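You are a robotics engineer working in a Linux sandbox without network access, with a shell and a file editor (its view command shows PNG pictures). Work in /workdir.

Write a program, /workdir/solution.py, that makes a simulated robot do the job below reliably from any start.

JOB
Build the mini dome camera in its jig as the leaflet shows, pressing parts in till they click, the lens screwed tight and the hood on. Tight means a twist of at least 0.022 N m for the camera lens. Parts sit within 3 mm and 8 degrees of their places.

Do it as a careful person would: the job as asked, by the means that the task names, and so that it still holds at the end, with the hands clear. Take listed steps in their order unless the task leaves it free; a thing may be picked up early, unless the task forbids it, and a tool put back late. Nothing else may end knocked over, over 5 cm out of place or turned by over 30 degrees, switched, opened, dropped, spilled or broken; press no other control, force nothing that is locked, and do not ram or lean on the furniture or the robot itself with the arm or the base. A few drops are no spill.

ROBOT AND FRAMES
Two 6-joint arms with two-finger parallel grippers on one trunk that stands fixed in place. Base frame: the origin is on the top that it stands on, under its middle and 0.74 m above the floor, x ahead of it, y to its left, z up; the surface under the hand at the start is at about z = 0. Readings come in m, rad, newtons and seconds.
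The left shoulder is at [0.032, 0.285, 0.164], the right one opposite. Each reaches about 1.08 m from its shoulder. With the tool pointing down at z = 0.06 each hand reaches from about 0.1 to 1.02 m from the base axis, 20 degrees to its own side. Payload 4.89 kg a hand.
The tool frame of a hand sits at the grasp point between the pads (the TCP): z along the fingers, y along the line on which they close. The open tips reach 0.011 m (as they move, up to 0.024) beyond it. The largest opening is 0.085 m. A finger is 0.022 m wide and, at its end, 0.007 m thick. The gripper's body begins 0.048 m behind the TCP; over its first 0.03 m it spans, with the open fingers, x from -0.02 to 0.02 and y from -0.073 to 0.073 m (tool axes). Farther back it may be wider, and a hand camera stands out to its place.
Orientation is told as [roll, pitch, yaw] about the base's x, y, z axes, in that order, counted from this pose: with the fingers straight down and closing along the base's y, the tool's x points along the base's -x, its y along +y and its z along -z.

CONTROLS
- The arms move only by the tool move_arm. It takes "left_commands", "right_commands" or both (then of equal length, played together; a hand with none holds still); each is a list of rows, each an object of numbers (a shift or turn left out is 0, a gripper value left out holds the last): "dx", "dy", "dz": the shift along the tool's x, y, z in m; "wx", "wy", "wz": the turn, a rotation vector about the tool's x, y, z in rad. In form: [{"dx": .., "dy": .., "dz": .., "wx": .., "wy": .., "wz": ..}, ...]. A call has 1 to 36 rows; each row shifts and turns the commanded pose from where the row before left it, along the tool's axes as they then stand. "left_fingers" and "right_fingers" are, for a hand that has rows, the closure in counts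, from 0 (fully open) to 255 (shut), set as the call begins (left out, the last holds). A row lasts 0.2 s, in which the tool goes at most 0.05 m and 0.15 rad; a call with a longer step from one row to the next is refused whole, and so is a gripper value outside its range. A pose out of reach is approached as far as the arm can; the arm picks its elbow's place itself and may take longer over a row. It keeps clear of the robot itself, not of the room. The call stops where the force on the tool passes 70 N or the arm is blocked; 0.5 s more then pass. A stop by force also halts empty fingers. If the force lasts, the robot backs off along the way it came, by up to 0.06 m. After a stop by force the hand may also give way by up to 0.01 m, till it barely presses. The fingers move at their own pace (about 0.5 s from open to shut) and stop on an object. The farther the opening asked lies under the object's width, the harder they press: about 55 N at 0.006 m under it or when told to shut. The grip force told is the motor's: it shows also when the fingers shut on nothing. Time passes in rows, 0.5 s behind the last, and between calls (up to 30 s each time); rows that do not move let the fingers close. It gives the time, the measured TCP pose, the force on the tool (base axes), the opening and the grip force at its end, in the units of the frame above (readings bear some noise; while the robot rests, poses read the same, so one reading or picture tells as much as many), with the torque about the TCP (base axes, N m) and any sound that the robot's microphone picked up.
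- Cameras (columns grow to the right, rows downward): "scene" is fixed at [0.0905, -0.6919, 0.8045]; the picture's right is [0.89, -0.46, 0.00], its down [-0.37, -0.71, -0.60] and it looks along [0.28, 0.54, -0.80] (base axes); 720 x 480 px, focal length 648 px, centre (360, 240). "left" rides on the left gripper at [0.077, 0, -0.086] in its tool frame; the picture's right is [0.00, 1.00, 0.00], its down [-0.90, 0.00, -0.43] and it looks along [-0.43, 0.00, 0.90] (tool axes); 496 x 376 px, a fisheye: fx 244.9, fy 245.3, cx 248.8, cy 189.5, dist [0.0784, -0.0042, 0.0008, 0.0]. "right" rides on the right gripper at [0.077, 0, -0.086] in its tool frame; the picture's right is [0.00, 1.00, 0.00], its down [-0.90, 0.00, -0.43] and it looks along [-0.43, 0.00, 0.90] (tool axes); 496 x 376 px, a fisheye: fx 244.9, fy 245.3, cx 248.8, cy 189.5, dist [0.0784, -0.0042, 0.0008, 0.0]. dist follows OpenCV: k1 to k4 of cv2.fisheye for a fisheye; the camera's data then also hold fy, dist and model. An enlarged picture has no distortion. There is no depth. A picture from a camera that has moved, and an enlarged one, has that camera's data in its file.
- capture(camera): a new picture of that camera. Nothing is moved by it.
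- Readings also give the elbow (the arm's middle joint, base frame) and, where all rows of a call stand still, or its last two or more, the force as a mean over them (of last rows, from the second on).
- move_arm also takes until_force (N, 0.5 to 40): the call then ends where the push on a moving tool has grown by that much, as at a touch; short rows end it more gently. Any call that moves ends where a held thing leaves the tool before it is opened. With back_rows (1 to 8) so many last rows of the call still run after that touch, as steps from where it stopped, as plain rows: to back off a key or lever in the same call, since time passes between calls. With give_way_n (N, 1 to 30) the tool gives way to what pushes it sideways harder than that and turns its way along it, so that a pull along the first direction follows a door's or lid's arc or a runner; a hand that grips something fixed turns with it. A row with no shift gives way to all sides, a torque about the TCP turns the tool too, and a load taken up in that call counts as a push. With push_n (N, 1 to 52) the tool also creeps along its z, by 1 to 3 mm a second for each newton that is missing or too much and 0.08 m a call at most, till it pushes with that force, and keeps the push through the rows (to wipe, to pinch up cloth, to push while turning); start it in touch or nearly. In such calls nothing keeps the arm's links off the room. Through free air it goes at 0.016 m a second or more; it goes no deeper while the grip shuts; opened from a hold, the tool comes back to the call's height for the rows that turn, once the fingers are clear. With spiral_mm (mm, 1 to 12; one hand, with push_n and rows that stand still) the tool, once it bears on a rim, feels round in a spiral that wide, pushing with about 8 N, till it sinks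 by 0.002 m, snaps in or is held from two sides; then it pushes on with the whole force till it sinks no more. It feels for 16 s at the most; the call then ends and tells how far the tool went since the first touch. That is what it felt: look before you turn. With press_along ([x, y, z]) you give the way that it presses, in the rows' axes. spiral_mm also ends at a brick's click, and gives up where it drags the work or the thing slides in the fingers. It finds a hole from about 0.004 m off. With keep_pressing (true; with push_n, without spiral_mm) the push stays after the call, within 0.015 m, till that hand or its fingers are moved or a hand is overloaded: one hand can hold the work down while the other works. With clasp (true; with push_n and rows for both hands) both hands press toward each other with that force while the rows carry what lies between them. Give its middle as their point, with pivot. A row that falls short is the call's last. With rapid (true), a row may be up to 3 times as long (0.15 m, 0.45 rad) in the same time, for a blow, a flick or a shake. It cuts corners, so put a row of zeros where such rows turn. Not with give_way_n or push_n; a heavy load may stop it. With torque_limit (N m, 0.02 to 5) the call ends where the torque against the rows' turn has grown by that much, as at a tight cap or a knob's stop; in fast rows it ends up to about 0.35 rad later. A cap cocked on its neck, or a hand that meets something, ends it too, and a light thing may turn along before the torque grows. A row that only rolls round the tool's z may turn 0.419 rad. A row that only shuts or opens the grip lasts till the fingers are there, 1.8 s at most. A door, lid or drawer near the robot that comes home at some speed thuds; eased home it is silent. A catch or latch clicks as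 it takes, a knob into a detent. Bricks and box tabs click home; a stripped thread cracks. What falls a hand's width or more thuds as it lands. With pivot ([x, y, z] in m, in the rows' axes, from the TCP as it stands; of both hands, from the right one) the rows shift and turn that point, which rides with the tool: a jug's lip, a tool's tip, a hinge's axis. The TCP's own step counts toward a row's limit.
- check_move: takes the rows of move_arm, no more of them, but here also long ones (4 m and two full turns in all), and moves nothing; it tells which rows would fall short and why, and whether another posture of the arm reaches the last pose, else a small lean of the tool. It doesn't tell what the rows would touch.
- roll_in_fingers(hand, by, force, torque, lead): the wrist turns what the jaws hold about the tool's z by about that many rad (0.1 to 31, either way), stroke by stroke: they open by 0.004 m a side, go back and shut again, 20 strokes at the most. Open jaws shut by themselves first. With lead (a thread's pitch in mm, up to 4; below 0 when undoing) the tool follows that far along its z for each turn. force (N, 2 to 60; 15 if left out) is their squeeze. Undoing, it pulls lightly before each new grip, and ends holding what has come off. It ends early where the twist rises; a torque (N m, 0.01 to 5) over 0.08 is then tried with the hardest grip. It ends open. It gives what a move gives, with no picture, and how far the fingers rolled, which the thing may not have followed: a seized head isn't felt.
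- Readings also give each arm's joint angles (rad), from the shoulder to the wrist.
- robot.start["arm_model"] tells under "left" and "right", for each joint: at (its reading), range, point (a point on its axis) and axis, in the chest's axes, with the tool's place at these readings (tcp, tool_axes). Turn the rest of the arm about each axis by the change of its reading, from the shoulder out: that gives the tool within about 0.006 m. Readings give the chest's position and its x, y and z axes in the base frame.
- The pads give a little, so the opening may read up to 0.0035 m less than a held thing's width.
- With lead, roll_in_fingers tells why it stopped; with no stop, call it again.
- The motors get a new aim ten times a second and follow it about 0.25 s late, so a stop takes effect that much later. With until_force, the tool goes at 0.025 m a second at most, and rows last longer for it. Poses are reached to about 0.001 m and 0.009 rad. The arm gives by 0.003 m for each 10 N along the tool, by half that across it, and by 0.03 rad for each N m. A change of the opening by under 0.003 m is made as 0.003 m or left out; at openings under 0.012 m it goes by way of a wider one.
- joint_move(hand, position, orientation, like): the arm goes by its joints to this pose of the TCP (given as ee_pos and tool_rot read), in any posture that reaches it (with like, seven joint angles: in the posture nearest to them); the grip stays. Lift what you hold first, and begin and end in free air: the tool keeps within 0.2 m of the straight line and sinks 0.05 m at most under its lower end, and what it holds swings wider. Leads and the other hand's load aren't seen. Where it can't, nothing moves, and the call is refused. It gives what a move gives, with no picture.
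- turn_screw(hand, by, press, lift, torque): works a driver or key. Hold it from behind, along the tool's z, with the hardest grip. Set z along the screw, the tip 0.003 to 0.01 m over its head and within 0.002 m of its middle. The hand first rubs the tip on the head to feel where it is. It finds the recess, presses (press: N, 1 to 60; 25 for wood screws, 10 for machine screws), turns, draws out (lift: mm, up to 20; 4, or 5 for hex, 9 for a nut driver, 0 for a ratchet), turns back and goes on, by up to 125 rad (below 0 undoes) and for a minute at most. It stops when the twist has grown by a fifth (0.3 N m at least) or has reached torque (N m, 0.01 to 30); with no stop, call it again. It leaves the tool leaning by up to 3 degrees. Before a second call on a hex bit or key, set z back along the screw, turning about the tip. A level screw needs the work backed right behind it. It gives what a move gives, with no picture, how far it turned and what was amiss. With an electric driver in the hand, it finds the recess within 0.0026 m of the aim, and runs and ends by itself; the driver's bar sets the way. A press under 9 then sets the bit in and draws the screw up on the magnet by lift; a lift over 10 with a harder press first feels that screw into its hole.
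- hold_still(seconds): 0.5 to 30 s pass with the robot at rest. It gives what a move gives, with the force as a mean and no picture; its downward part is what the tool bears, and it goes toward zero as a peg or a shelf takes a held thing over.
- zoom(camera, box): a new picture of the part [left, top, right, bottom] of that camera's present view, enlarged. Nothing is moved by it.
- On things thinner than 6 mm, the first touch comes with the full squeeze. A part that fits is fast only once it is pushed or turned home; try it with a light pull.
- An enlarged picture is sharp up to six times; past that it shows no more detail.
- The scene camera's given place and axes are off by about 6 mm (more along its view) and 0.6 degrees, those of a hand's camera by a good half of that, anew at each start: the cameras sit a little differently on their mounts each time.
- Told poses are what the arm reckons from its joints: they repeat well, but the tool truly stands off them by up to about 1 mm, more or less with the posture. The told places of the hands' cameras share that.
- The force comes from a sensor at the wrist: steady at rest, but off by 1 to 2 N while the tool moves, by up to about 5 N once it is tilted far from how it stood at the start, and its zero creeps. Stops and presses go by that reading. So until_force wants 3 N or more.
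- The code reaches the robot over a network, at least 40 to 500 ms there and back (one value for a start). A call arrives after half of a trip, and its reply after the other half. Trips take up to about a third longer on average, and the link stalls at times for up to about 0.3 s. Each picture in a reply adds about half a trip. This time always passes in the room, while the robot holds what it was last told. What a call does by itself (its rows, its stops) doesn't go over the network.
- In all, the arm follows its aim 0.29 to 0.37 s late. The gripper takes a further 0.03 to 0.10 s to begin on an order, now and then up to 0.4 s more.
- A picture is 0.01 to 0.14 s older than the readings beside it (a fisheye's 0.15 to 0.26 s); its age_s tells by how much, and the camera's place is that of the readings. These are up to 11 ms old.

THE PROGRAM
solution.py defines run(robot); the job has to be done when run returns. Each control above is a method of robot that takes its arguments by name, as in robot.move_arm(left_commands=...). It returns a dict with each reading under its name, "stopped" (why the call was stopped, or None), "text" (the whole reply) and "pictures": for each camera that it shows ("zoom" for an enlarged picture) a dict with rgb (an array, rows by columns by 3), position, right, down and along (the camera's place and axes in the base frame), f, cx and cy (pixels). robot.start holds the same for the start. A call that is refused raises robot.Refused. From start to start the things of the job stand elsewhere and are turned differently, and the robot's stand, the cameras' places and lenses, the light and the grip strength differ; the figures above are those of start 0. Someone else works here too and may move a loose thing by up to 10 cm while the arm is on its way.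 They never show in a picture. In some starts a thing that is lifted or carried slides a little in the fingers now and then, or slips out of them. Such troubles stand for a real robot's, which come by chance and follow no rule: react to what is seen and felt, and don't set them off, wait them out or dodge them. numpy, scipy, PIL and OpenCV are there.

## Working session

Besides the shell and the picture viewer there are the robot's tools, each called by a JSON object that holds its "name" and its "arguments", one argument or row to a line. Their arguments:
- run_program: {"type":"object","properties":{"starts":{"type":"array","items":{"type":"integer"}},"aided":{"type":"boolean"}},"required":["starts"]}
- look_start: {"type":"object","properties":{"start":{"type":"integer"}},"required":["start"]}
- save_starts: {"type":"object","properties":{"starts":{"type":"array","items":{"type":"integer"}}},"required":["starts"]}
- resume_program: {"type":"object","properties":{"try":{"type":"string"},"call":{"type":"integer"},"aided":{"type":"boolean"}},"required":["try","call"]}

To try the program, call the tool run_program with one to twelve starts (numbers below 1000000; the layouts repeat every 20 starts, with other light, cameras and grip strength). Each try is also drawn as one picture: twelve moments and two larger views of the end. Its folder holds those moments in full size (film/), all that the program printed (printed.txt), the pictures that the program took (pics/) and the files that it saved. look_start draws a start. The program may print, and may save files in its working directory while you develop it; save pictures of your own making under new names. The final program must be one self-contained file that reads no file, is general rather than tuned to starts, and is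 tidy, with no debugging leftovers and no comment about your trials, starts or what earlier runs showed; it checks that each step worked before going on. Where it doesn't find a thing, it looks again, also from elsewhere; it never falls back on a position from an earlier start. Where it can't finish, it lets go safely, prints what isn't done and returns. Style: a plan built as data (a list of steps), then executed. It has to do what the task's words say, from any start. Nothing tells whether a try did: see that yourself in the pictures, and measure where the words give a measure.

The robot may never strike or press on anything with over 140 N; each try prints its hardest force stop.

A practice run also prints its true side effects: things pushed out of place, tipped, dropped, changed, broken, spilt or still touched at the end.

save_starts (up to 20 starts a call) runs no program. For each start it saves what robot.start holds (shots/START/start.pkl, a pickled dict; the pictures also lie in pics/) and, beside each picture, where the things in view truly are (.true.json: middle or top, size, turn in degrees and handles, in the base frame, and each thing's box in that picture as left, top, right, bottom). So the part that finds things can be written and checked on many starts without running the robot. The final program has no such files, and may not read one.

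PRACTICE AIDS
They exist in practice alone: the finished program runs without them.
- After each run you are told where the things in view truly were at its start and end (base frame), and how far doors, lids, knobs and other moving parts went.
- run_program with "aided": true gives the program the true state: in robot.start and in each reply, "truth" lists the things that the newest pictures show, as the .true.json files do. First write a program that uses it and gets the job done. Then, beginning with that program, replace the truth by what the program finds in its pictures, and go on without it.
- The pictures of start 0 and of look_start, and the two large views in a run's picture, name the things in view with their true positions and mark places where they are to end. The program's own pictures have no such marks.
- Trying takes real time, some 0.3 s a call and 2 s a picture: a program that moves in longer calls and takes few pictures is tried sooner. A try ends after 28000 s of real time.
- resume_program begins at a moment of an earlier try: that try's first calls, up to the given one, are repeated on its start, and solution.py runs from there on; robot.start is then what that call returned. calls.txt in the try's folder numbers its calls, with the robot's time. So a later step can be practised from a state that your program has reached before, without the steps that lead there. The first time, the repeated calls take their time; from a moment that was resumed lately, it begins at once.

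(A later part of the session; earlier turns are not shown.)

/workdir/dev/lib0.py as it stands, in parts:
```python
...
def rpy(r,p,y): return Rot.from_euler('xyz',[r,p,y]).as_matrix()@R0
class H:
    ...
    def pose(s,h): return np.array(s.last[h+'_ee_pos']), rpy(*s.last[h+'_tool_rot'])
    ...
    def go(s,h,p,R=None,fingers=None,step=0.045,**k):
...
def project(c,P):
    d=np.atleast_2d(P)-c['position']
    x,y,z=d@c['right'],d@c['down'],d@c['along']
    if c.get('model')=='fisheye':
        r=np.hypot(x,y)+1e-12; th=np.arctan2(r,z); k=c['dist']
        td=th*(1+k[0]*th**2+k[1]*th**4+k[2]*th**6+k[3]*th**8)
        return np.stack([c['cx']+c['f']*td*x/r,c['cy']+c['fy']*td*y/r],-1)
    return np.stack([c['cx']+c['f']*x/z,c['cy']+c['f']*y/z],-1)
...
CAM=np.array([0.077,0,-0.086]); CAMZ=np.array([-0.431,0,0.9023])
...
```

```bash
cd /workdir
cat dev/lib0.py > solution.py; cat >> solution.py <<'E'
import pickle
def run(robot):
    h=H(robot); out=[]
    t0=time.time()
    T={t['name']:t for t in robot.start['truth']}
    def upd(r):
        for t in r.get('truth',[]): T[t['name']]=t
    PARK={'left':[0.42,0.56,0.36],'right':[0.42,-0.56,0.36]}
    by=T['dome kit board']['centre'][1]; bx=T['dome kit board']['centre'][0]
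    def cam_of(hand):
        p,R=h.pose(hand)
        return dict(position=p+R@CAM,right=R[:,1],down=R@[-0.9023,0,-0.431],along=R@CAMZ,f=244.9,fy=245.3,cx=248.8,cy=189.5,dist=[0.0784,-0.0042,0.0008,0],model='fisheye')
    def shot(tag,hand,P,half):
        u,v=project(cam_of(hand),P)[0]
        u=np.clip(u,half,496-half); v=np.clip(v,half,376-half)
        r=robot.zoom(camera=hand,box=[int(u-half),int(v-half),int(u+half),int(v+half)]); upd(r)
        c=dict(r['pictures']['zoom']); c['png']=cv2.imencode('.png',c.pop('rgb'))[1]
        out.append(dict(tag=tag,hand=hand,pic=c,read={k:v for k,v in h.last.items() if k not in('pictures','text','truth')},truth=dict(T)))
    for hand,s in (('left',1),('right',-1)):
        p,_=h.pose(hand); h.go(hand,[p[0],p[1],0.36])
    for hand,s in (('left',1),('right',-1)):
        h.go(hand,[bx+0.02,by+s*0.21,0.36],rpy(0,0,0))
    for hand,s in (('left',1),('right',-1)):
        r=robot.capture(camera=hand); c=dict(r['pictures'][hand]); c['png']=cv2.imencode('.png',c.pop('rgb'))[1]; upd(r)
        out.append(dict(tag='raw',hand=hand,pic=c,read={k:v for k,v in h.last.items() if k not in('pictures','text','truth')},truth=dict(T)))
        for dx in (-0.07,0.10):
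            for dy in (0.09,0.31):
                shot('survey',hand,[bx+dx,by+s*dy,0.01],72)
    AX={'left':np.array([0.06,0.42]),'right':np.array([0.06,-0.42])}
    def pick_hand(P):
        hand='left' if P[1]>by else 'right'
        if np.linalg.norm(P[:2]-AX[hand])<0.27: hand='right' if hand=='left' else 'left'
        return hand
    names=['round circuit board','sealing ring','mini dome hood','power module','speaker','microphone','pan ring','camera eyeball','image sensor','camera lens','infrared lamp ring','dome liner']
    for hand,other in (('left','right'),('right','left')):
        h.go(other,h.pose(other)[0]*[1,1,0]+[0,0,0.36],rpy(0,0,0)); h.go(other,PARK[other])
        P=np.array(T['mini dome base']['centre'])
        for yaw in (0,1.2,-1.2):
            h.go(hand,P+[0,0,0.09],rpy(0,0,yaw)); shot('mini dome base',hand,P,72)
        for n in sorted([n for n in names if n in T and pick_hand(np.array(T[n]['centre']))==hand],key=lambda n:T[n]['centre'][1]):
            for dy in (-0.06,0.06):
                P=np.array(T[n]['centre']); sz=max(T[n]['size'])
                h.go(hand,[min(P[0]+0.01,bx+0.12),P[1]+dy,0.135],rpy(0,0,0))
                shot(n,hand,P,max(245*(sz*0.6+0.012)/0.225,41))
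    pickle.dump(out,open('data.pkl','wb'))
    print('real',time.time()-t0)
E
```

```text
(no output)
```

{"name": "run_program", "arguments": {
  "starts": [1,12,16,2],
  "aided": true
}}

```text
start 1: the program ran to its end; ended at 75 s after 78 calls; force stops 0; side effects: none; picture: runs/006_start1/film.png
truly, at the start (base frame, m): sealing ring middle [0.37, 0.265, 0.018], turned -90.0 degrees; infrared lamp ring middle [0.35, -0.2, 0.021], turned -90.0 degrees; dome liner middle [0.426, -0.344, 0.022], turned 57.0 degrees; round circuit board middle [0.407, 0.095, 0.021], turned 7.0 degrees; power module middle [0.463, 0.239, 0.009], turned 3.0 degrees; speaker middle [0.295, -0.176, 0.015], turned 162.0 degrees; microphone middle [0.295, 0.177, 0.012], turned -137.0 degrees; pan ring middle [0.434, -0.255, 0.024], turned 179.0 degrees; camera eyeball middle [0.264, -0.287, 0.022], turned 36.0 degrees; image sensor middle [0.377, -0.142, 0.017], turned 90.0 degrees; camera lens middle [0.438, -0.099, 0.016], turned 81.0 degrees; mini dome hood middle [0.39, -0.02, 0.047], turned -90.0 degrees; dome leaflet middle [0.57, -0.02, 0.133], turned -90.0 degrees; teal t-shirt middle [0.321, 0.664, 0.046], its own corners (two of the hem, then the upper outer ends) [[0.364, 0.762, 0.002], [0.345, 0.73, 0.001], [0.281, 0.76, 0.031], [0.296, 0.76, 0.004]], the middle of its top edge [0.3, 0.605, 0.079], 12% lying open; dome kit board middle [0.305, -0.02, 0.011], turned -90.0 degrees; mini dome base middle [0.252, -0.02, 0.024], turned -90.0 degrees
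truly, at the end (base frame, m): sealing ring middle [0.37, 0.265, 0.018], turned -90.0 degrees; infrared lamp ring middle [0.35, -0.2, 0.021], turned -90.0 degrees; dome liner middle [0.426, -0.344, 0.022], turned 57.0 degrees; round circuit board middle [0.407, 0.095, 0.021], turned 7.0 degrees; power module middle [0.463, 0.239, 0.009], turned 3.0 degrees; speaker middle [0.295, -0.176, 0.015], turned 162.0 degrees; microphone middle [0.295, 0.177, 0.012], turned -137.0 degrees; pan ring middle [0.434, -0.255, 0.024], turned 179.0 degrees; camera eyeball middle [0.264, -0.287, 0.022], turned 36.0 degrees; image sensor middle [0.377, -0.142, 0.017], turned 90.0 degrees; camera lens middle [0.438, -0.099, 0.016], turned 81.0 degrees; mini dome hood middle [0.39, -0.02, 0.047], turned -90.0 degrees; dome kit board middle [0.305, -0.02, 0.011], turned -90.0 degrees; dome leaflet middle [0.57, -0.02, 0.133], turned -90.0 degrees; mini dome base middle [0.252, -0.02, 0.024], turned -90.0 degrees; teal t-shirt middle [0.321, 0.664, 0.046], its own corners (two of the hem, then the upper outer ends) [[0.364, 0.762, 0.002], [0.345, 0.73, 0.001], [0.281, 0.76, 0.031], [0.296, 0.76, 0.004]], the middle of its top edge [0.3, 0.605, 0.079], 12% lying open
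 0.035 0.135] -> [0.416, 0.0353, 0.1339] [-0.005, 0.004, 0.0] None t 27.4
go left [0.417 0.155 0.135] -> [0.4168, 0.1546, 0.135] [0.0, -0.002, 0.0] None t 28.9
go left [0.305 0.117 0.135] -> [0.305, 0.1176, 0.1349] [0.004, -0.006, 0.0] None t 30.5
go left [0.305 0.237 0.135] -> [0.3051, 0.2361, 0.1342] [-0.005, 0.005, -0.002] None t 32.0
go left [0.425 0.179 0.135] -> [0.425, 0.1805, 0.1352] [0.0, 0.004, -0.002] None t 33.6
go left [0.425 0.299 0.135] -> [0.4246, 0.2984, 0.1355] [0.002, -0.003, 0.007] None t 35.1
go left [0.38  0.205 0.135] -> [0.3796, 0.2048, 0.1345] [0.002, 0.0, -0.002] None t 36.6
go left [0.38  0.325 0.135] -> [0.3794, 0.3256, 0.1349] [-0.005, -0.004, -0.002] None t 38.1
go left [0.3794 0.3256 0.36  ] -> [0.3801, 0.3245, 0.3598] [0.004, -0.005, -0.002] None t 40.2
go left [0.42 0.56 0.36] -> [0.419, 0.5611, 0.3603] [0.003, 0.002, 0.007] None t 42.2
go right [ 0.252 -0.02   0.114] -> [0.2503, -0.0209, 0.113] [-0.002, 0.0, 0.0] None t 45.9
go right [ 0.252 -0.02   0.114] -> [0.2532, -0.0193, 0.114] [0.002, 0.0, 1.201] None t 48.6
go right [ 0.252 -0.02   0.114] -> [0.2518, -0.0204, 0.1137] [-0.002, -0.001, -1.203] None t 53.2
go right [ 0.425 -0.404  0.135] -> [0.4252, -0.4034, 0.1352] [0.005, -0.005, 0.0] None t 56.1
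go right [ 0.425 -0.284  0.135] -> [0.4249, -0.284, 0.1345] [-0.009, 0.007, 0.0] None t 57.6
go right [ 0.425 -0.315  0.135] -> [0.4253, -0.3157, 0.1347] [0.005, -0.003, 0.002] None t 58.8
go right [ 0.425 -0.195  0.135] -> [0.4246, -0.1947, 0.1351] [-0.002, 0.0, 0.0] None t 60.3
go right [ 0.36  -0.26   0.135] -> [0.3609, -0.2598, 0.1348] [0.003, -0.003, 0.0] None t 61.8
go right [ 0.36  -0.14   0.135] -> [0.3596, -0.1403, 0.1348] [-0.002, 0.0, 0.0] None t 63.3
go right [ 0.305 -0.236  0.135] -> [0.3048, -0.236, 0.1351] [0.005, -0.003, 0.0] None t 64.8
go right [ 0.305 -0.116  0.135] -> [0.3053, -0.1167, 0.134] [-0.005, 0.009, 0.0] None t 66.4
go right [ 0.387 -0.202  0.135] -> [0.3866, -0.2015, 0.1354] [0.002, -0.002, 0.0] None t 67.9
go right [ 0.387 -0.082  0.135] -> [0.3869, -0.0822, 0.1348] [-0.003, -0.004, 0.0] None t 69.4
go right [ 0.425 -0.159  0.135] -> [0.4254, -0.1588, 0.1348] [0.007, 0.004, 0.002] None t 70.8
go right [ 0.425 -0.039  0.135] -> [0.4247, -0.0392, 0.1342] [-0.005, -0.003, 0.002] None t 72.3
go right [ 0.4   -0.08   0.135] -> [0.4002, -0.0801, 0.1356] [0.002, 0.002, -0.005] None t 73.6
go right [0.4   0.04  0.135] -> [0.3996, 0.0401, 0.1347] [-0.002, 0.0, 0.004] None t 75.2
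real 84.64295625686646

start 12: the program ran to its end; ended at 93 s after 78 calls; force stops 0; side effects: none; picture: runs/006_start12/film.png
truly, at the start (base frame, m): sealing ring middle [0.37, 0.115, 0.018], turned -90.0 degrees; infrared lamp ring middle [0.35, -0.35, 0.021], turned -90.0 degrees; dome liner middle [0.325, -0.48, 0.022], turned -81.0 degrees; round circuit board middle [0.37, -0.02, 0.025], turned -70.0 degrees; power module middle [0.252, -0.322, 0.011], turned 98.0 degrees; speaker middle [0.242, -0.002, 0.015], turned -135.0 degrees; microphone middle [0.278, -0.24, 0.012], turned -150.0 degrees; pan ring middle [0.242, -0.491, 0.024], turned -16.0 degrees; camera eyeball middle [0.399, -0.556, 0.015], turned 139.0 degrees; image sensor middle [0.425, -0.372, 0.017], turned 64.0 degrees; camera lens middle [0.432, -0.305, 0.016], turned -63.0 degrees; mini dome hood middle [0.39, -0.17, 0.047], turned -90.0 degrees; dome leaflet middle [0.575, -0.122, 0.133], turned -89.0 degrees; dome kit board middle [0.305, -0.17, 0.011], turned -90.0 degrees; mini dome base middle [0.252, -0.17, 0.024], turned -90.0 degrees
truly, at the end (base frame, m): sealing ring middle [0.37, 0.115, 0.018], turned -90.0 degrees; infrared lamp ring middle [0.35, -0.35, 0.021], turned -90.0 degrees; dome liner middle [0.325, -0.48, 0.022], turned -81.0 degrees; round circuit board middle [0.37, -0.02, 0.025], turned -70.0 degrees; power module middle [0.252, -0.322, 0.011], turned 98.0 degrees; speaker middle [0.242, -0.002, 0.015], turned -135.0 degrees; microphone middle [0.278, -0.24, 0.012], turned -150.0 degrees; pan ring middle [0.242, -0.491, 0.024], turned -16.0 degrees; camera eyeball middle [0.399, -0.556, 0.015], turned 139.0 degrees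; image sensor middle [0.425, -0.372, 0.017], turned 64.0 degrees; camera lens middle [0.432, -0.305, 0.016], turned -63.0 degrees; mini dome hood middle [0.39, -0.17, 0.047], turned -90.0 degrees; dome kit board middle [0.305, -0.17, 0.011], turned -90.0 degrees; dome leaflet middle [0.575, -0.122, 0.133], turned -89.0 degrees; mini dome base middle [0.252, -0.17, 0.024], turned -90.0 degrees; teal t-shirt middle [0.321, 0.514, 0.046], its own corners (two of the hem, then the upper outer ends) [[0.364, 0.612, 0.002], [0.345, 0.58, 0.001], [0.281, 0.611, 0.031], [0.295, 0.61, 0.004]], the middle of its top edge [0.299, 0.455, 0.079], 12% lying open
8] [-0.002, 0.0, -1.114] None t 29.1
go left [ 0.262 -0.262  0.135] -> [0.2525, -0.1995, 0.1158] [-0.002, 0.0, -1.114] None t 30.9
go left [ 0.38  -0.08   0.135] -> [0.3791, -0.0793, 0.1354] [-0.007, -0.002, 0.005] None t 34.0
go left [0.38  0.04  0.135] -> [0.3801, 0.0402, 0.1353] [0.003, -0.002, 0.003] None t 36.1
go left [ 0.252 -0.062  0.135] -> [0.2512, -0.0614, 0.1351] [0.005, -0.001, -0.004] None t 38.4
go left [0.252 0.058 0.135] -> [0.2519, 0.0576, 0.1347] [-0.007, 0.002, 0.003] None t 40.4
go left [0.38  0.055 0.135] -> [0.3804, 0.0544, 0.1346] [0.005, 0.0, -0.007] None t 42.4
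go left [0.38  0.175 0.135] -> [0.3794, 0.1754, 0.1354] [-0.003, 0.003, 0.002] None t 44.5
go left [0.3794 0.1754 0.36  ] -> [0.3793, 0.1749, 0.3598] [0.002, 0.0, 0.002] None t 46.9
go left [0.42 0.56 0.36] -> [0.4197, 0.5605, 0.3595] [-0.002, 0.002, 0.002] None t 49.7
go right [ 0.252 -0.17   0.114] -> [0.2522, -0.1697, 0.1138] [0.0, -0.003, -0.004] None t 53.0
go right [ 0.252 -0.17   0.114] -> [0.2525, -0.1697, 0.1137] [0.0, -0.004, 1.208] None t 56.3
go right [ 0.252 -0.17   0.114] -> [0.2527, -0.17, 0.1138] [-0.002, 0.0, -1.206] None t 61.4
go right [ 0.409 -0.616  0.135] -> [0.4097, -0.6158, 0.1363] [-0.002, -0.002, 0.002] None t 65.0
go right [ 0.409 -0.496  0.135] -> [0.4089, -0.4955, 0.1352] [-0.005, 0.004, 0.003] None t 67.0
go right [ 0.335 -0.54   0.135] -> [0.3354, -0.5396, 0.1346] [0.007, -0.005, -0.006] None t 68.9
go right [ 0.335 -0.42   0.135] -> [0.3345, -0.4207, 0.1349] [-0.005, 0.003, 0.004] None t 70.9
go right [ 0.425 -0.432  0.135] -> [0.4255, -0.4314, 0.1344] [0.0, 0.0, -0.005] None t 73.0
go right [ 0.425 -0.312  0.135] -> [0.4244, -0.3121, 0.1358] [-0.002, -0.002, 0.003] None t 75.0
go right [ 0.36  -0.41   0.135] -> [0.3601, -0.4094, 0.1338] [0.004, -0.005, 0.003] None t 77.1
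go right [ 0.36  -0.29   0.135] -> [0.3598, -0.2908, 0.1349] [-0.004, 0.007, -0.005] None t 79.2
go right [ 0.425 -0.365  0.135] -> [0.4255, -0.3652, 0.1355] [0.002, 0.003, 0.004] None t 81.2
go right [ 0.425 -0.245  0.135] -> [0.4253, -0.2445, 0.1347] [-0.004, -0.003, 0.002] None t 83.2
go right [ 0.288 -0.3    0.135] -> [0.2876, -0.2998, 0.1346] [0.003, 0.0, -0.005] None t 85.8
go right [ 0.288 -0.18   0.135] -> [0.2876, -0.18, 0.1355] [0.002, 0.0, 0.001] None t 87.8
go right [ 0.4   -0.23   0.135] -> [0.4007, -0.2297, 0.1348] [0.002, 0.001, 0.001] None t 89.8
go right [ 0.4   -0.11   0.135] -> [0.399, -0.11, 0.1352] [-0.002, 0.0, 0.002] None t 91.9
real 96.74604964256287

start 16: the program ran to its end; ended at 82 s after 78 calls; force stops 0; side effects: none; picture: runs/006_start16/film.png
truly, at the start (base frame, m): sealing ring middle [0.42, 0.312, 0.028], turned -91.0 degrees; infrared lamp ring middle [0.4, -0.15, 0.021], turned -90.0 degrees; dome liner middle [0.305, -0.095, 0.022], turned -42.0 degrees; round circuit board middle [0.429, 0.233, 0.023], turned 50.0 degrees; power module middle [0.373, 0.397, 0.008], turned 90.0 degrees; speaker middle [0.311, 0.352, 0.015], turned -70.0 degrees; microphone middle [0.309, 0.296, 0.012], turned 159.0 degrees; pan ring middle [0.36, -0.336, 0.022], turned 175.0 degrees; camera eyeball middle [0.526, -0.261, 0.015], turned -68.0 degrees; image sensor middle [0.476, -0.065, 0.017], turned 101.0 degrees; camera lens middle [0.483, -0.097, 0.016], turned -179.0 degrees; mini dome hood middle [0.44, 0.03, 0.047], turned -90.0 degrees; dome leaflet middle [0.62, 0.03, 0.133], turned -90.0 degrees; teal t-shirt middle [0.371, 0.714, 0.046], its own corners (two of the hem, then the upper outer ends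) [[0.414, 0.812, 0.002], [0.395, 0.78, 0.001], [0.331, 0.81, 0.031], [0.346, 0.81, 0.004]], the middle of its top edge [0.35, 0.655, 0.079], 12% lying open; dome kit board middle [0.355, 0.03, 0.011], turned -90.0 degrees; mini dome base middle [0.302, 0.03, 0.024], turned -90.0 degrees
truly, at the end (base frame, m): sealing ring middle [0.42, 0.312, 0.028], turned -91.0 degrees; infrared lamp ring middle [0.4, -0.15, 0.021], turned -90.0 degrees; dome liner middle [0.305, -0.095, 0.022], turned -42.0 degrees; round circuit board middle [0.429, 0.233, 0.023], turned 50.0 degrees; power module middle [0.373, 0.397, 0.008], turned 90.0 degrees; speaker middle [0.311, 0.352, 0.015], turned -70.0 degrees; microphone middle [0.309, 0.296, 0.012], turned 159.0 degrees; pan ring middle [0.36, -0.336, 0.022], turned 175.0 degrees; camera eyeball middle [0.526, -0.261, 0.015], turned -68.0 degrees; image sensor middle [0.476, -0.065, 0.017], turned 101.0 degrees; camera lens middle [0.483, -0.097, 0.016], turned -179.0 degrees; mini dome hood middle [0.44, 0.03, 0.047], turned -90.0 degrees; teal t-shirt middle [0.371, 0.714, 0.046], its own corners (two of the hem, then the upper outer ends) [[0.414, 0.812, 0.002], [0.395, 0.78, 0.001], [0.331, 0.81, 0.031], [0.346, 0.81, 0.004]], the middle of its top edge [0.35, 0.655, 0.079], 12% lying open; mini dome base middle [0.302, 0.03, 0.024], turned -90.0 degrees; dome kit board middle [0.355, 0.03, 0.011], turned -90.0 degrees
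135] -> [0.3182, 0.2373, 0.1353] [0.002, -0.002, -0.003] None t 29.4
go left [0.319 0.356 0.135] -> [0.3193, 0.3552, 0.1355] [-0.002, -0.002, -0.005] None t 31.1
go left [0.43  0.252 0.135] -> [0.431, 0.2526, 0.1329] [0.009, 0.012, 0.005] None t 32.9
go left [0.43  0.372 0.135] -> [0.4298, 0.3718, 0.1351] [-0.005, -0.002, 0.003] None t 34.5
go left [0.383 0.337 0.135] -> [0.3823, 0.3375, 0.1345] [0.0, -0.004, -0.005] None t 36.0
go left [0.383 0.457 0.135] -> [0.3831, 0.4567, 0.1359] [-0.001, -0.002, 0.004] None t 37.8
go left [0.3831 0.4567 0.36  ] -> [0.384, 0.4562, 0.3592] [0.004, -0.002, -0.005] None t 39.8
go left [0.42 0.56 0.36] -> [0.42, 0.5607, 0.3599] [0.0, 0.002, -0.005] None t 41.2
go right [0.302 0.03  0.114] -> [0.3016, 0.0309, 0.1163] [0.0, 0.002, 0.0] None t 45.2
go right [0.302 0.03  0.114] -> [0.3023, 0.0298, 0.1143] [0.0, -0.003, 1.201] None t 48.1
go right [0.302 0.03  0.114] -> [0.3026, 0.03, 0.1141] [0.002, 0.002, -1.199] None t 52.7
go right [ 0.37  -0.396  0.135] -> [0.369, -0.3956, 0.135] [0.007, 0.0, 0.0] None t 55.8
go right [ 0.37  -0.276  0.135] -> [0.3704, -0.2767, 0.1343] [-0.01, -0.002, -0.002] None t 57.5
go right [ 0.475 -0.321  0.135] -> [0.4753, -0.3209, 0.1344] [0.003, 0.007, 0.0] None t 59.2
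go right [ 0.475 -0.201  0.135] -> [0.4746, -0.201, 0.1348] [-0.002, -0.004, -0.002] None t 60.9
go right [ 0.41  -0.21   0.135] -> [0.4099, -0.21, 0.1353] [0.002, -0.005, -0.002] None t 62.5
go right [ 0.41  -0.09   0.135] -> [0.4089, -0.0901, 0.1344] [-0.007, 0.005, 0.007] None t 64.1
go right [ 0.475 -0.157  0.135] -> [0.476, -0.1574, 0.1354] [0.007, -0.002, -0.002] None t 65.8
go right [ 0.475 -0.037  0.135] -> [0.4736, -0.0368, 0.1345] [-0.002, -0.002, -0.002] None t 67.4
go right [ 0.315 -0.155  0.135] -> [0.3161, -0.1555, 0.1354] [0.004, 0.002, 0.005] None t 69.8
go right [ 0.315 -0.035  0.135] -> [0.3156, -0.0351, 0.1344] [-0.005, 0.002, -0.003] None t 71.5
go right [ 0.475 -0.125  0.135] -> [0.4752, -0.1245, 0.1356] [0.0, 0.004, -0.003] None t 73.6
go right [ 0.475 -0.005  0.135] -> [0.4741, -0.0052, 0.1344] [-0.002, -0.005, 0.005] None t 75.2
go right [ 0.45  -0.03   0.135] -> [0.45, -0.0299, 0.1352] [0.002, -0.002, -0.002] None t 76.5
go right [0.45  0.09  0.135] -> [0.4497, 0.0898, 0.1353] [0.0, 0.002, -0.002] None t 78.2
go right [0.321 0.292 0.135] -> [0.3208, 0.2923, 0.135] [0.0, 0.002, -0.002] None t 80.5
go right [0.321 0.412 0.135] -> [0.3208, 0.4116, 0.136] [0.0, 0.002, -0.002] None t 82.1
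real 89.16622972488403

start 2: the program ran to its end; ended at 77 s after 78 calls; force stops 0; side effects: none; picture: runs/006_start2/film.png
truly, at the start (base frame, m): sealing ring middle [0.42, 0.212, 0.027], turned -90.0 degrees; infrared lamp ring middle [0.4, -0.25, 0.021], turned -90.0 degrees; dome liner middle [0.322, -0.388, 0.022], turned 75.0 degrees; round circuit board middle [0.409, 0.129, 0.023], turned -169.0 degrees; power module middle [0.387, 0.304, 0.003], turned -11.0 degrees; speaker middle [0.52, 0.218, 0.007], turned 123.0 degrees; microphone middle [0.296, 0.191, 0.012], turned -29.0 degrees; pan ring middle [0.444, -0.417, 0.024], turned -172.0 degrees; camera eyeball middle [0.334, -0.253, 0.022], turned -153.0 degrees; image sensor middle [0.482, -0.144, 0.017], turned 178.0 degrees; camera lens middle [0.438, -0.16, 0.016], turned 62.0 degrees; mini dome hood middle [0.44, -0.07, 0.047], turned -90.0 degrees; dome leaflet middle [0.62, -0.073, 0.133], turned -90.0 degrees; dome kit board middle [0.355, -0.07, 0.011], turned -90.0 degrees; mini dome base middle [0.302, -0.07, 0.024], turned -90.0 degrees; teal t-shirt middle [0.371, 0.614, 0.046], its own corners (two of the hem, then the upper outer ends) [[0.414, 0.712, 0.002], [0.395, 0.68, 0.001], [0.331, 0.71, 0.031], [0.346, 0.71, 0.004]], the middle of its top edge [0.35, 0.555, 0.079], 12% lying open
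truly, at the end (base frame, m): sealing ring middle [0.42, 0.212, 0.027], turned -90.0 degrees; infrared lamp ring middle [0.4, -0.25, 0.021], turned -90.0 degrees; dome liner middle [0.322, -0.388, 0.022], turned 75.0 degrees; round circuit board middle [0.409, 0.129, 0.023], turned -169.0 degrees; power module middle [0.387, 0.304, 0.003], turned -11.0 degrees; speaker middle [0.52, 0.218, 0.007], turned 123.0 degrees; microphone middle [0.296, 0.191, 0.012], turned -29.0 degrees; pan ring middle [0.444, -0.417, 0.024], turned -172.0 degrees; camera eyeball middle [0.334, -0.253, 0.022], turned -153.0 degrees; image sensor middle [0.482, -0.144, 0.017], turned 178.0 degrees; camera lens middle [0.438, -0.16, 0.016], turned 62.0 degrees; mini dome hood middle [0.44, -0.07, 0.047], turned -90.0 degrees; dome kit board middle [0.355, -0.07, 0.011], turned -90.0 degrees; dome leaflet middle [0.62, -0.073, 0.133], turned -90.0 degrees; mini dome base middle [0.302, -0.07, 0.024], turned -90.0 degrees; teal t-shirt middle [0.371, 0.614, 0.046], its own corners (two of the hem, then the upper outer ends) [[0.414, 0.712, 0.002], [0.395, 0.68, 0.001], [0.331, 0.71, 0.031], [0.346, 0.71, 0.004]], the middle of its top edge [0.35, 0.555, 0.079], 12% lying open
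.135] -> [0.42, 0.0687, 0.1358] [0.0, 0.005, -0.002] None t 28.8
go left [0.419 0.189 0.135] -> [0.4192, 0.1893, 0.1356] [-0.004, -0.005, -0.002] None t 30.4
go left [0.306 0.131 0.135] -> [0.3061, 0.1308, 0.1346] [0.012, 0.001, 0.0] None t 31.9
go left [0.306 0.251 0.135] -> [0.305, 0.2504, 0.1344] [-0.009, 0.002, 0.005] None t 33.5
go left [0.43  0.152 0.135] -> [0.4307, 0.1521, 0.1346] [0.003, 0.0, -0.004] None t 35.4
go left [0.43  0.272 0.135] -> [0.4298, 0.272, 0.1359] [-0.002, 0.0, 0.004] None t 36.9
go left [0.475 0.158 0.135] -> [0.4745, 0.1574, 0.1336] [0.007, 0.002, -0.005] None t 38.5
go left [0.475 0.278 0.135] -> [0.4746, 0.2786, 0.1352] [-0.007, -0.002, 0.002] None t 40.0
go left [0.397 0.244 0.135] -> [0.3975, 0.2438, 0.1353] [0.005, -0.005, 0.002] None t 41.4
go left [0.397 0.364 0.135] -> [0.3965, 0.3642, 0.1341] [-0.004, 0.007, 0.001] None t 42.9
go left [0.3965 0.3642 0.36  ] -> [0.3963, 0.3641, 0.36] [0.003, -0.006, 0.002] None t 45.0
go left [0.42 0.56 0.36] -> [0.4208, 0.5603, 0.36] [0.0, -0.003, 0.0] None t 46.8
go right [ 0.302 -0.07   0.114] -> [0.3012, -0.0703, 0.1131] [-0.003, 0.0, 0.0] None t 50.2
go right [ 0.302 -0.07   0.114] -> [0.3025, -0.0702, 0.1139] [0.002, 0.0, 1.201] None t 52.9
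go right [ 0.302 -0.07   0.114] -> [0.3029, -0.0701, 0.1136] [0.0, -0.002, -1.201] None t 57.4
go right [ 0.454 -0.477  0.135] -> [0.4536, -0.4767, 0.1341] [0.007, 0.0, 0.0] None t 60.4
go right [ 0.454 -0.357  0.135] -> [0.4537, -0.3569, 0.1338] [-0.003, 0.002, -0.002] None t 61.9
go right [ 0.344 -0.313  0.135] -> [0.3442, -0.3136, 0.1349] [0.0, -0.002, -0.002] None t 63.4
go right [ 0.344 -0.193  0.135] -> [0.3434, -0.1924, 0.1351] [-0.003, 0.004, 0.007] None t 65.0
go right [ 0.41  -0.31   0.135] -> [0.4095, -0.3109, 0.135] [0.005, -0.007, -0.002] None t 66.7
go right [ 0.41  -0.19   0.135] -> [0.41, -0.1898, 0.1351] [-0.002, 0.002, -0.002] None t 68.3
go right [ 0.448 -0.22   0.135] -> [0.4485, -0.22, 0.1349] [0.0, 0.003, -0.002] None t 69.6
go right [ 0.448 -0.1    0.135] -> [0.4469, -0.0997, 0.135] [-0.003, -0.003, 0.005] None t 71.1
go right [ 0.475 -0.204  0.135] -> [0.4753, -0.2044, 0.1352] [0.007, -0.002, -0.003] None t 72.7
go right [ 0.475 -0.084  0.135] -> [0.4751, -0.0838, 0.1343] [-0.003, -0.002, 0.005] None t 74.2
go right [ 0.45  -0.13   0.135] -> [0.4496, -0.1304, 0.1347] [0.002, -0.002, -0.004] None t 75.5
go right [ 0.45  -0.01   0.135] -> [0.4495, -0.0093, 0.1351] [-0.005, 0.009, 0.003] None t 77.1
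real 84.27005362510681
```

```bash
cd /workdir; ls runs; tail -qn1 runs/*/printed.txt | cut -c1-100
```

```text
002_start0
003_start0
004_start0
005_start0
006_start1
006_start12
006_start16
006_start2
{'position': array([ 0.3117, -0.1196,  0.2894]), 'right': array([ 4.e-04,  1.e+00, -2.e-04]), 'down'
go right [ 0.45 -0.11  0.33] -> [0.4502, -0.1107, 0.3305] [0.0, -0.695, 0.004] None t 3.4
go right [ 0.2311 -0.4022  0.25  ] -> [0.2308, -0.4021, 0.1543] [-0.003, 0.127, 0.004] None t 126.7
cap [0.1999, 0.0601, 0.0599] [-0.002, 0.002, 0.0] [0.4, 0.3, -0.9] 0.0 44.1 None 85.6 99.9
real 84.64295625686646
real 96.74604964256287
real 89.16622972488403
real 84.27005362510681
```

```bash
cd /workdir
cat > dev/data.py <<'E'
import pickle,cv2,glob,numpy as np
def load(path):
    D=pickle.load(open(path,'rb'))
    for d in D:
        d['pic']['rgb']=cv2.imdecode(d['pic']['png'],1)
    return D
def sheet(name,ims,cols=4,size=None):
    if size: ims=[cv2.resize(i,(size,size),interpolation=cv2.INTER_AREA) for i in ims]
    ims=list(ims)
    while len(ims)%cols: ims.append(np.zeros_like(ims[0]))
    a=np.vstack([np.hstack(ims[i:i+cols]) for i in range(0,len(ims),cols)])
    cv2.imwrite(name,cv2.cvtColor(a,cv2.COLOR_RGB2BGR))
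E
cd dev; python3 -c "
from data import *
D={s:load(f'../runs/006_start{s}/data.pkl') for s in (1,2,12,16)}
g=lambda s,n:[d['pic']['rgb'][::-1,::-1] for d in D[s] if d['tag']==n]
sheet('../pics/a.png',g(16,'survey'),4,400)
sheet('../pics/b.png',g(2,'round circuit board')[:1]+g(2,'sealing ring')[:1]+g(16,'round circuit board')[:1]+g(1,'round circuit board')[:1]+g(1,'power module')[:1]+g(16,'power module')+g(2,'power module')[:1]+g(12,'power module')[:1]+g(16,'camera eyeball')+g(12,'camera eyeball')[:1]+g(16,'pan ring')[:1]+g(16,'dome liner')[:1]+g(16,'microphone')[:1],5,380)
"
```

```text
(no output)
```

View /workdir/pics/a.png

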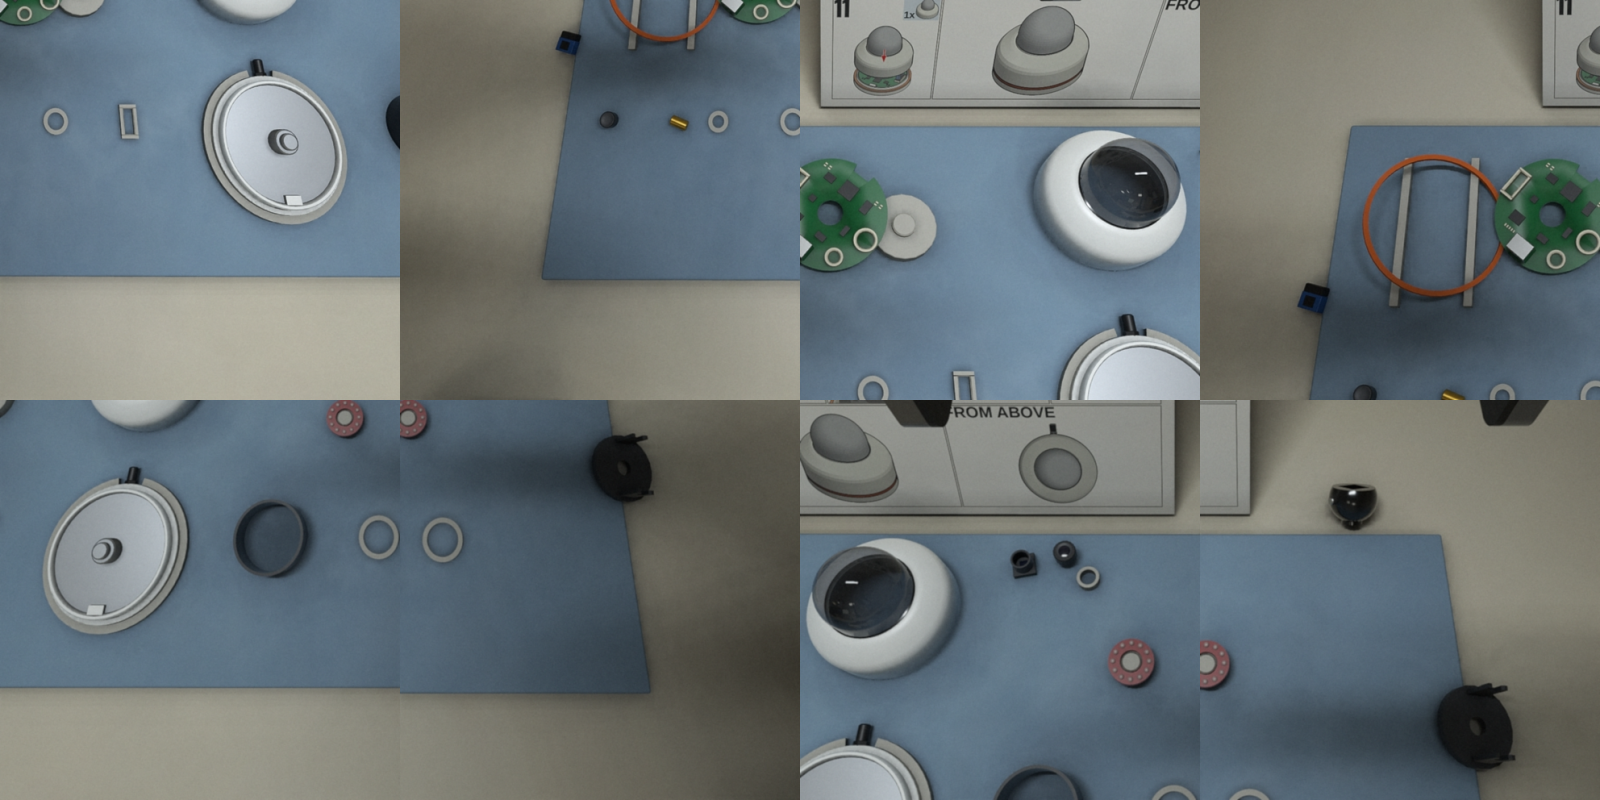

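View /workdir/pics/b.png

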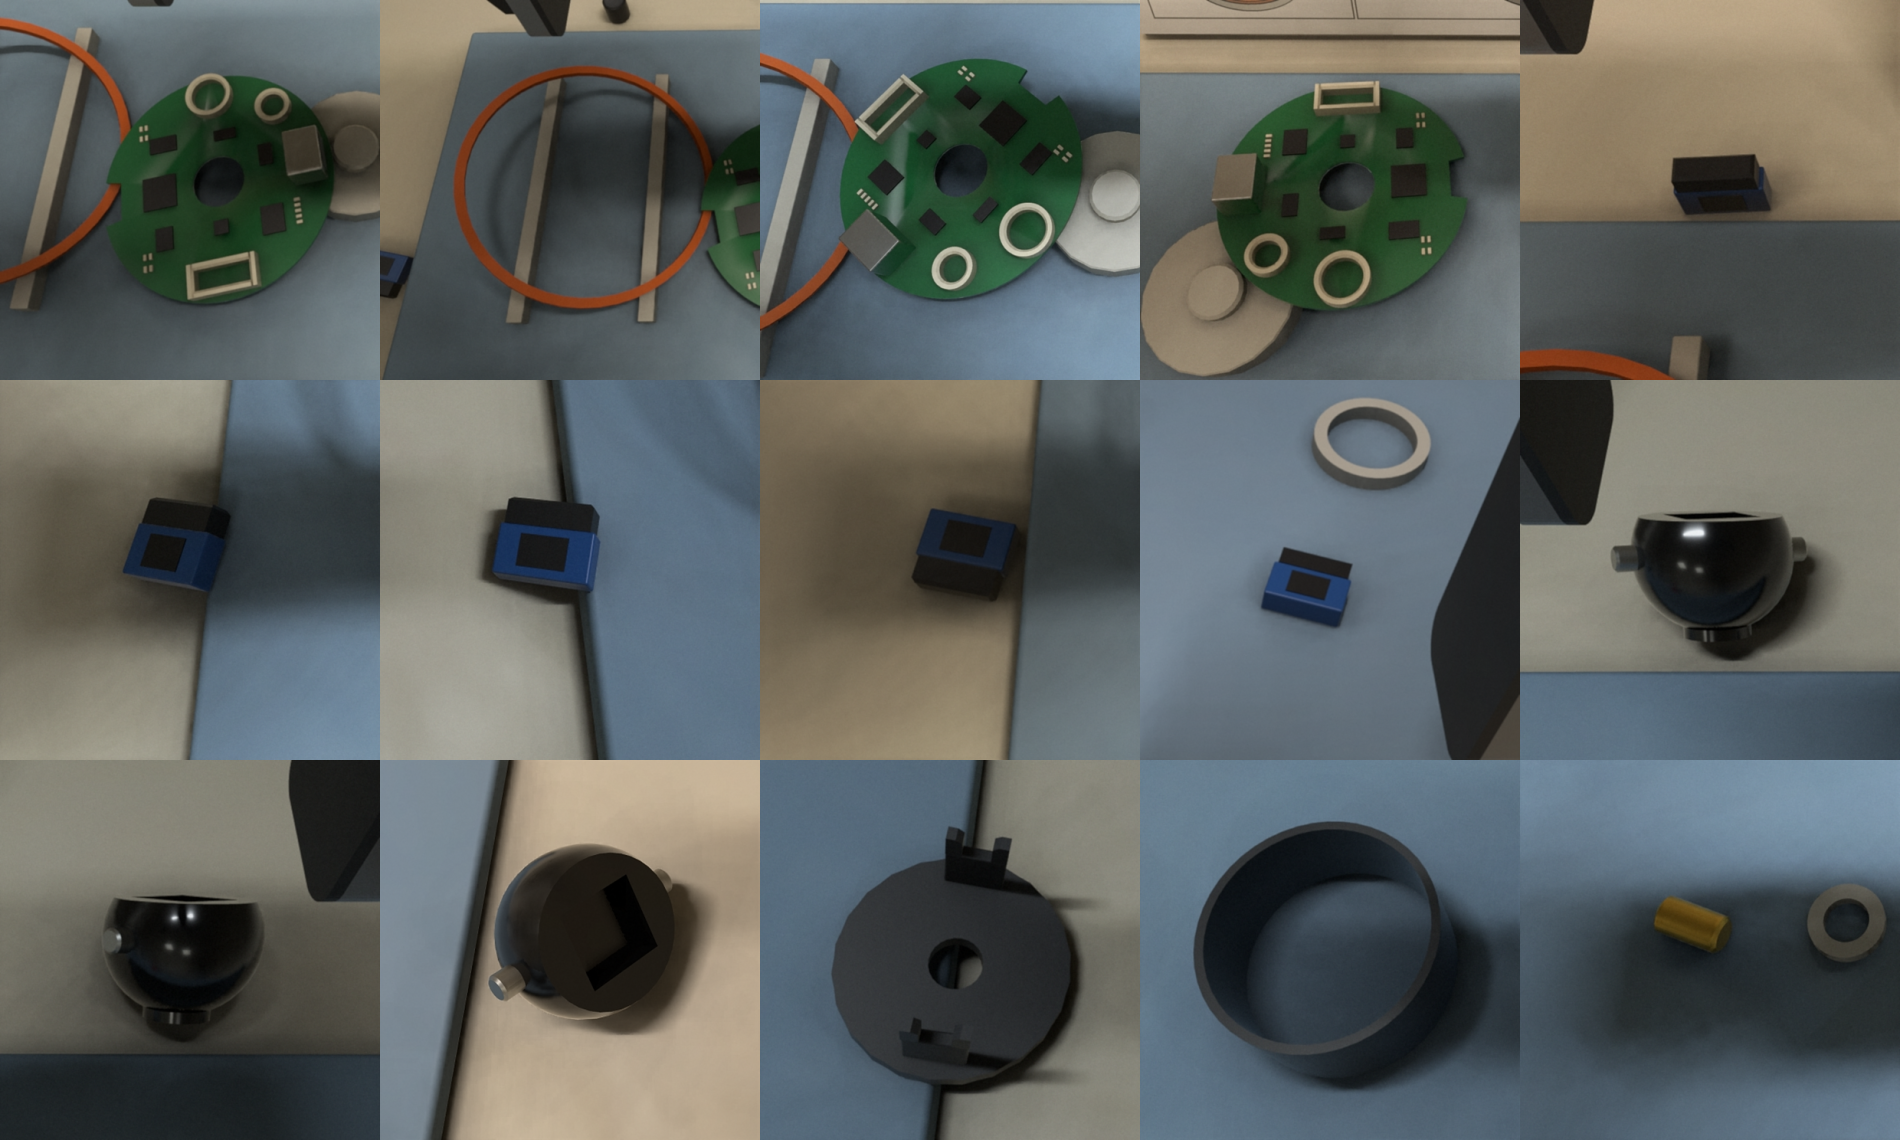

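```bash
cd /workdir
cd dev; cat > meas.py <<'E'
import json,glob,sys,cv2,numpy as np
from lib0 import project
from data import sheet
names=['mini dome base','round circuit board','sealing ring','mini dome hood','power module','speaker','microphone','pan ring','camera eyeball','image sensor','camera lens','infrared lamp ring','dome liner']
F=sorted(glob.glob('../runs/004_start0/pics/*zoom.json'))
T={t['name']:t for t in json.load(open('../shots/0/pics/000_scene.true.json'))['things']}
def pic(n,k):
    f=F[2*names.index(n)+k]; c={a:np.array(b) for a,b in json.load(open(f)).items()}
    c['rgb']=cv2.imread(f.replace('.json','.png'))[...,::-1]; return c
def grid(c,O,U,V,ur,vr,px,step,gamma=0.6):
    s=px/(ur[1]-ur[0]); u=np.arange(px)/s+ur[0]; v=vr[1]-np.arange(int((vr[1]-vr[0])*s))/s
    uu,vv=np.meshgrid(u,v); P=np.array(O)+(uu[...,None]*np.array(U)+vv[...,None]*np.array(V))/1000
    q=project(c,P.reshape(-1,3)).reshape(*uu.shape,2).astype(np.float32)-0.5
    im=cv2.remap(np.ascontiguousarray(c['rgb']),q[...,0],q[...,1],cv2.INTER_CUBIC)
    im=(255*(im/255.)**gamma).astype(np.uint8); o=im.copy()
    for a in np.arange(np.ceil(ur[0]/step)*step,ur[1],step):
        x=int(round((a-ur[0])*s)); cv2.line(o,(x,0),(x,len(v)),(255,255,0),1); cv2.putText(im,'%g'%a,(x+2,12),0,.4,(255,0,0),1)
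    for a in np.arange(np.ceil(vr[0]/step)*step,vr[1],step):
        y=int(round((vr[1]-a)*s)); cv2.line(o,(0,y),(px,y),(255,255,0),1); cv2.putText(im,'%g'%a,(2,y-2),0,.4,(255,0,0),1)
    return cv2.addWeighted(im,.75,o,.25,0)
if __name__=='__main__':
    n='mini dome base'; C=T[n]['centre']
    a=grid(pic(n,1),[0.245,C[1],0.008],[0,-1,0],[0,0,1],(-62,62),(-15,45),1400,5,1)
    n='round circuit board'; C=T[n]['centre']; y=np.radians(20)
    b=grid(pic(n,0),[C[0],C[1],0.020],[np.cos(y),np.sin(y),0],[-np.sin(y),np.cos(y),0],(-45,45),(-45,45),900,5,1)
    n='mini dome base'; C=T[n]['centre']
    c=grid(pic(n,0),[0.245,C[1],0.020],[1,0,0],[0,1,0],(-62,68),(-62,62),500,10,1)
    out=np.zeros((a.shape[0]+900,1400,3),np.uint8); out[:a.shape[0]]=a; out[a.shape[0]:,:900]=b; out[a.shape[0]:a.shape[0]+c.shape[0],900:]=c
    cv2.imwrite('../pics/a.png',out[...,::-1])
E
python3 meas.py
```

```text
(no output)
```

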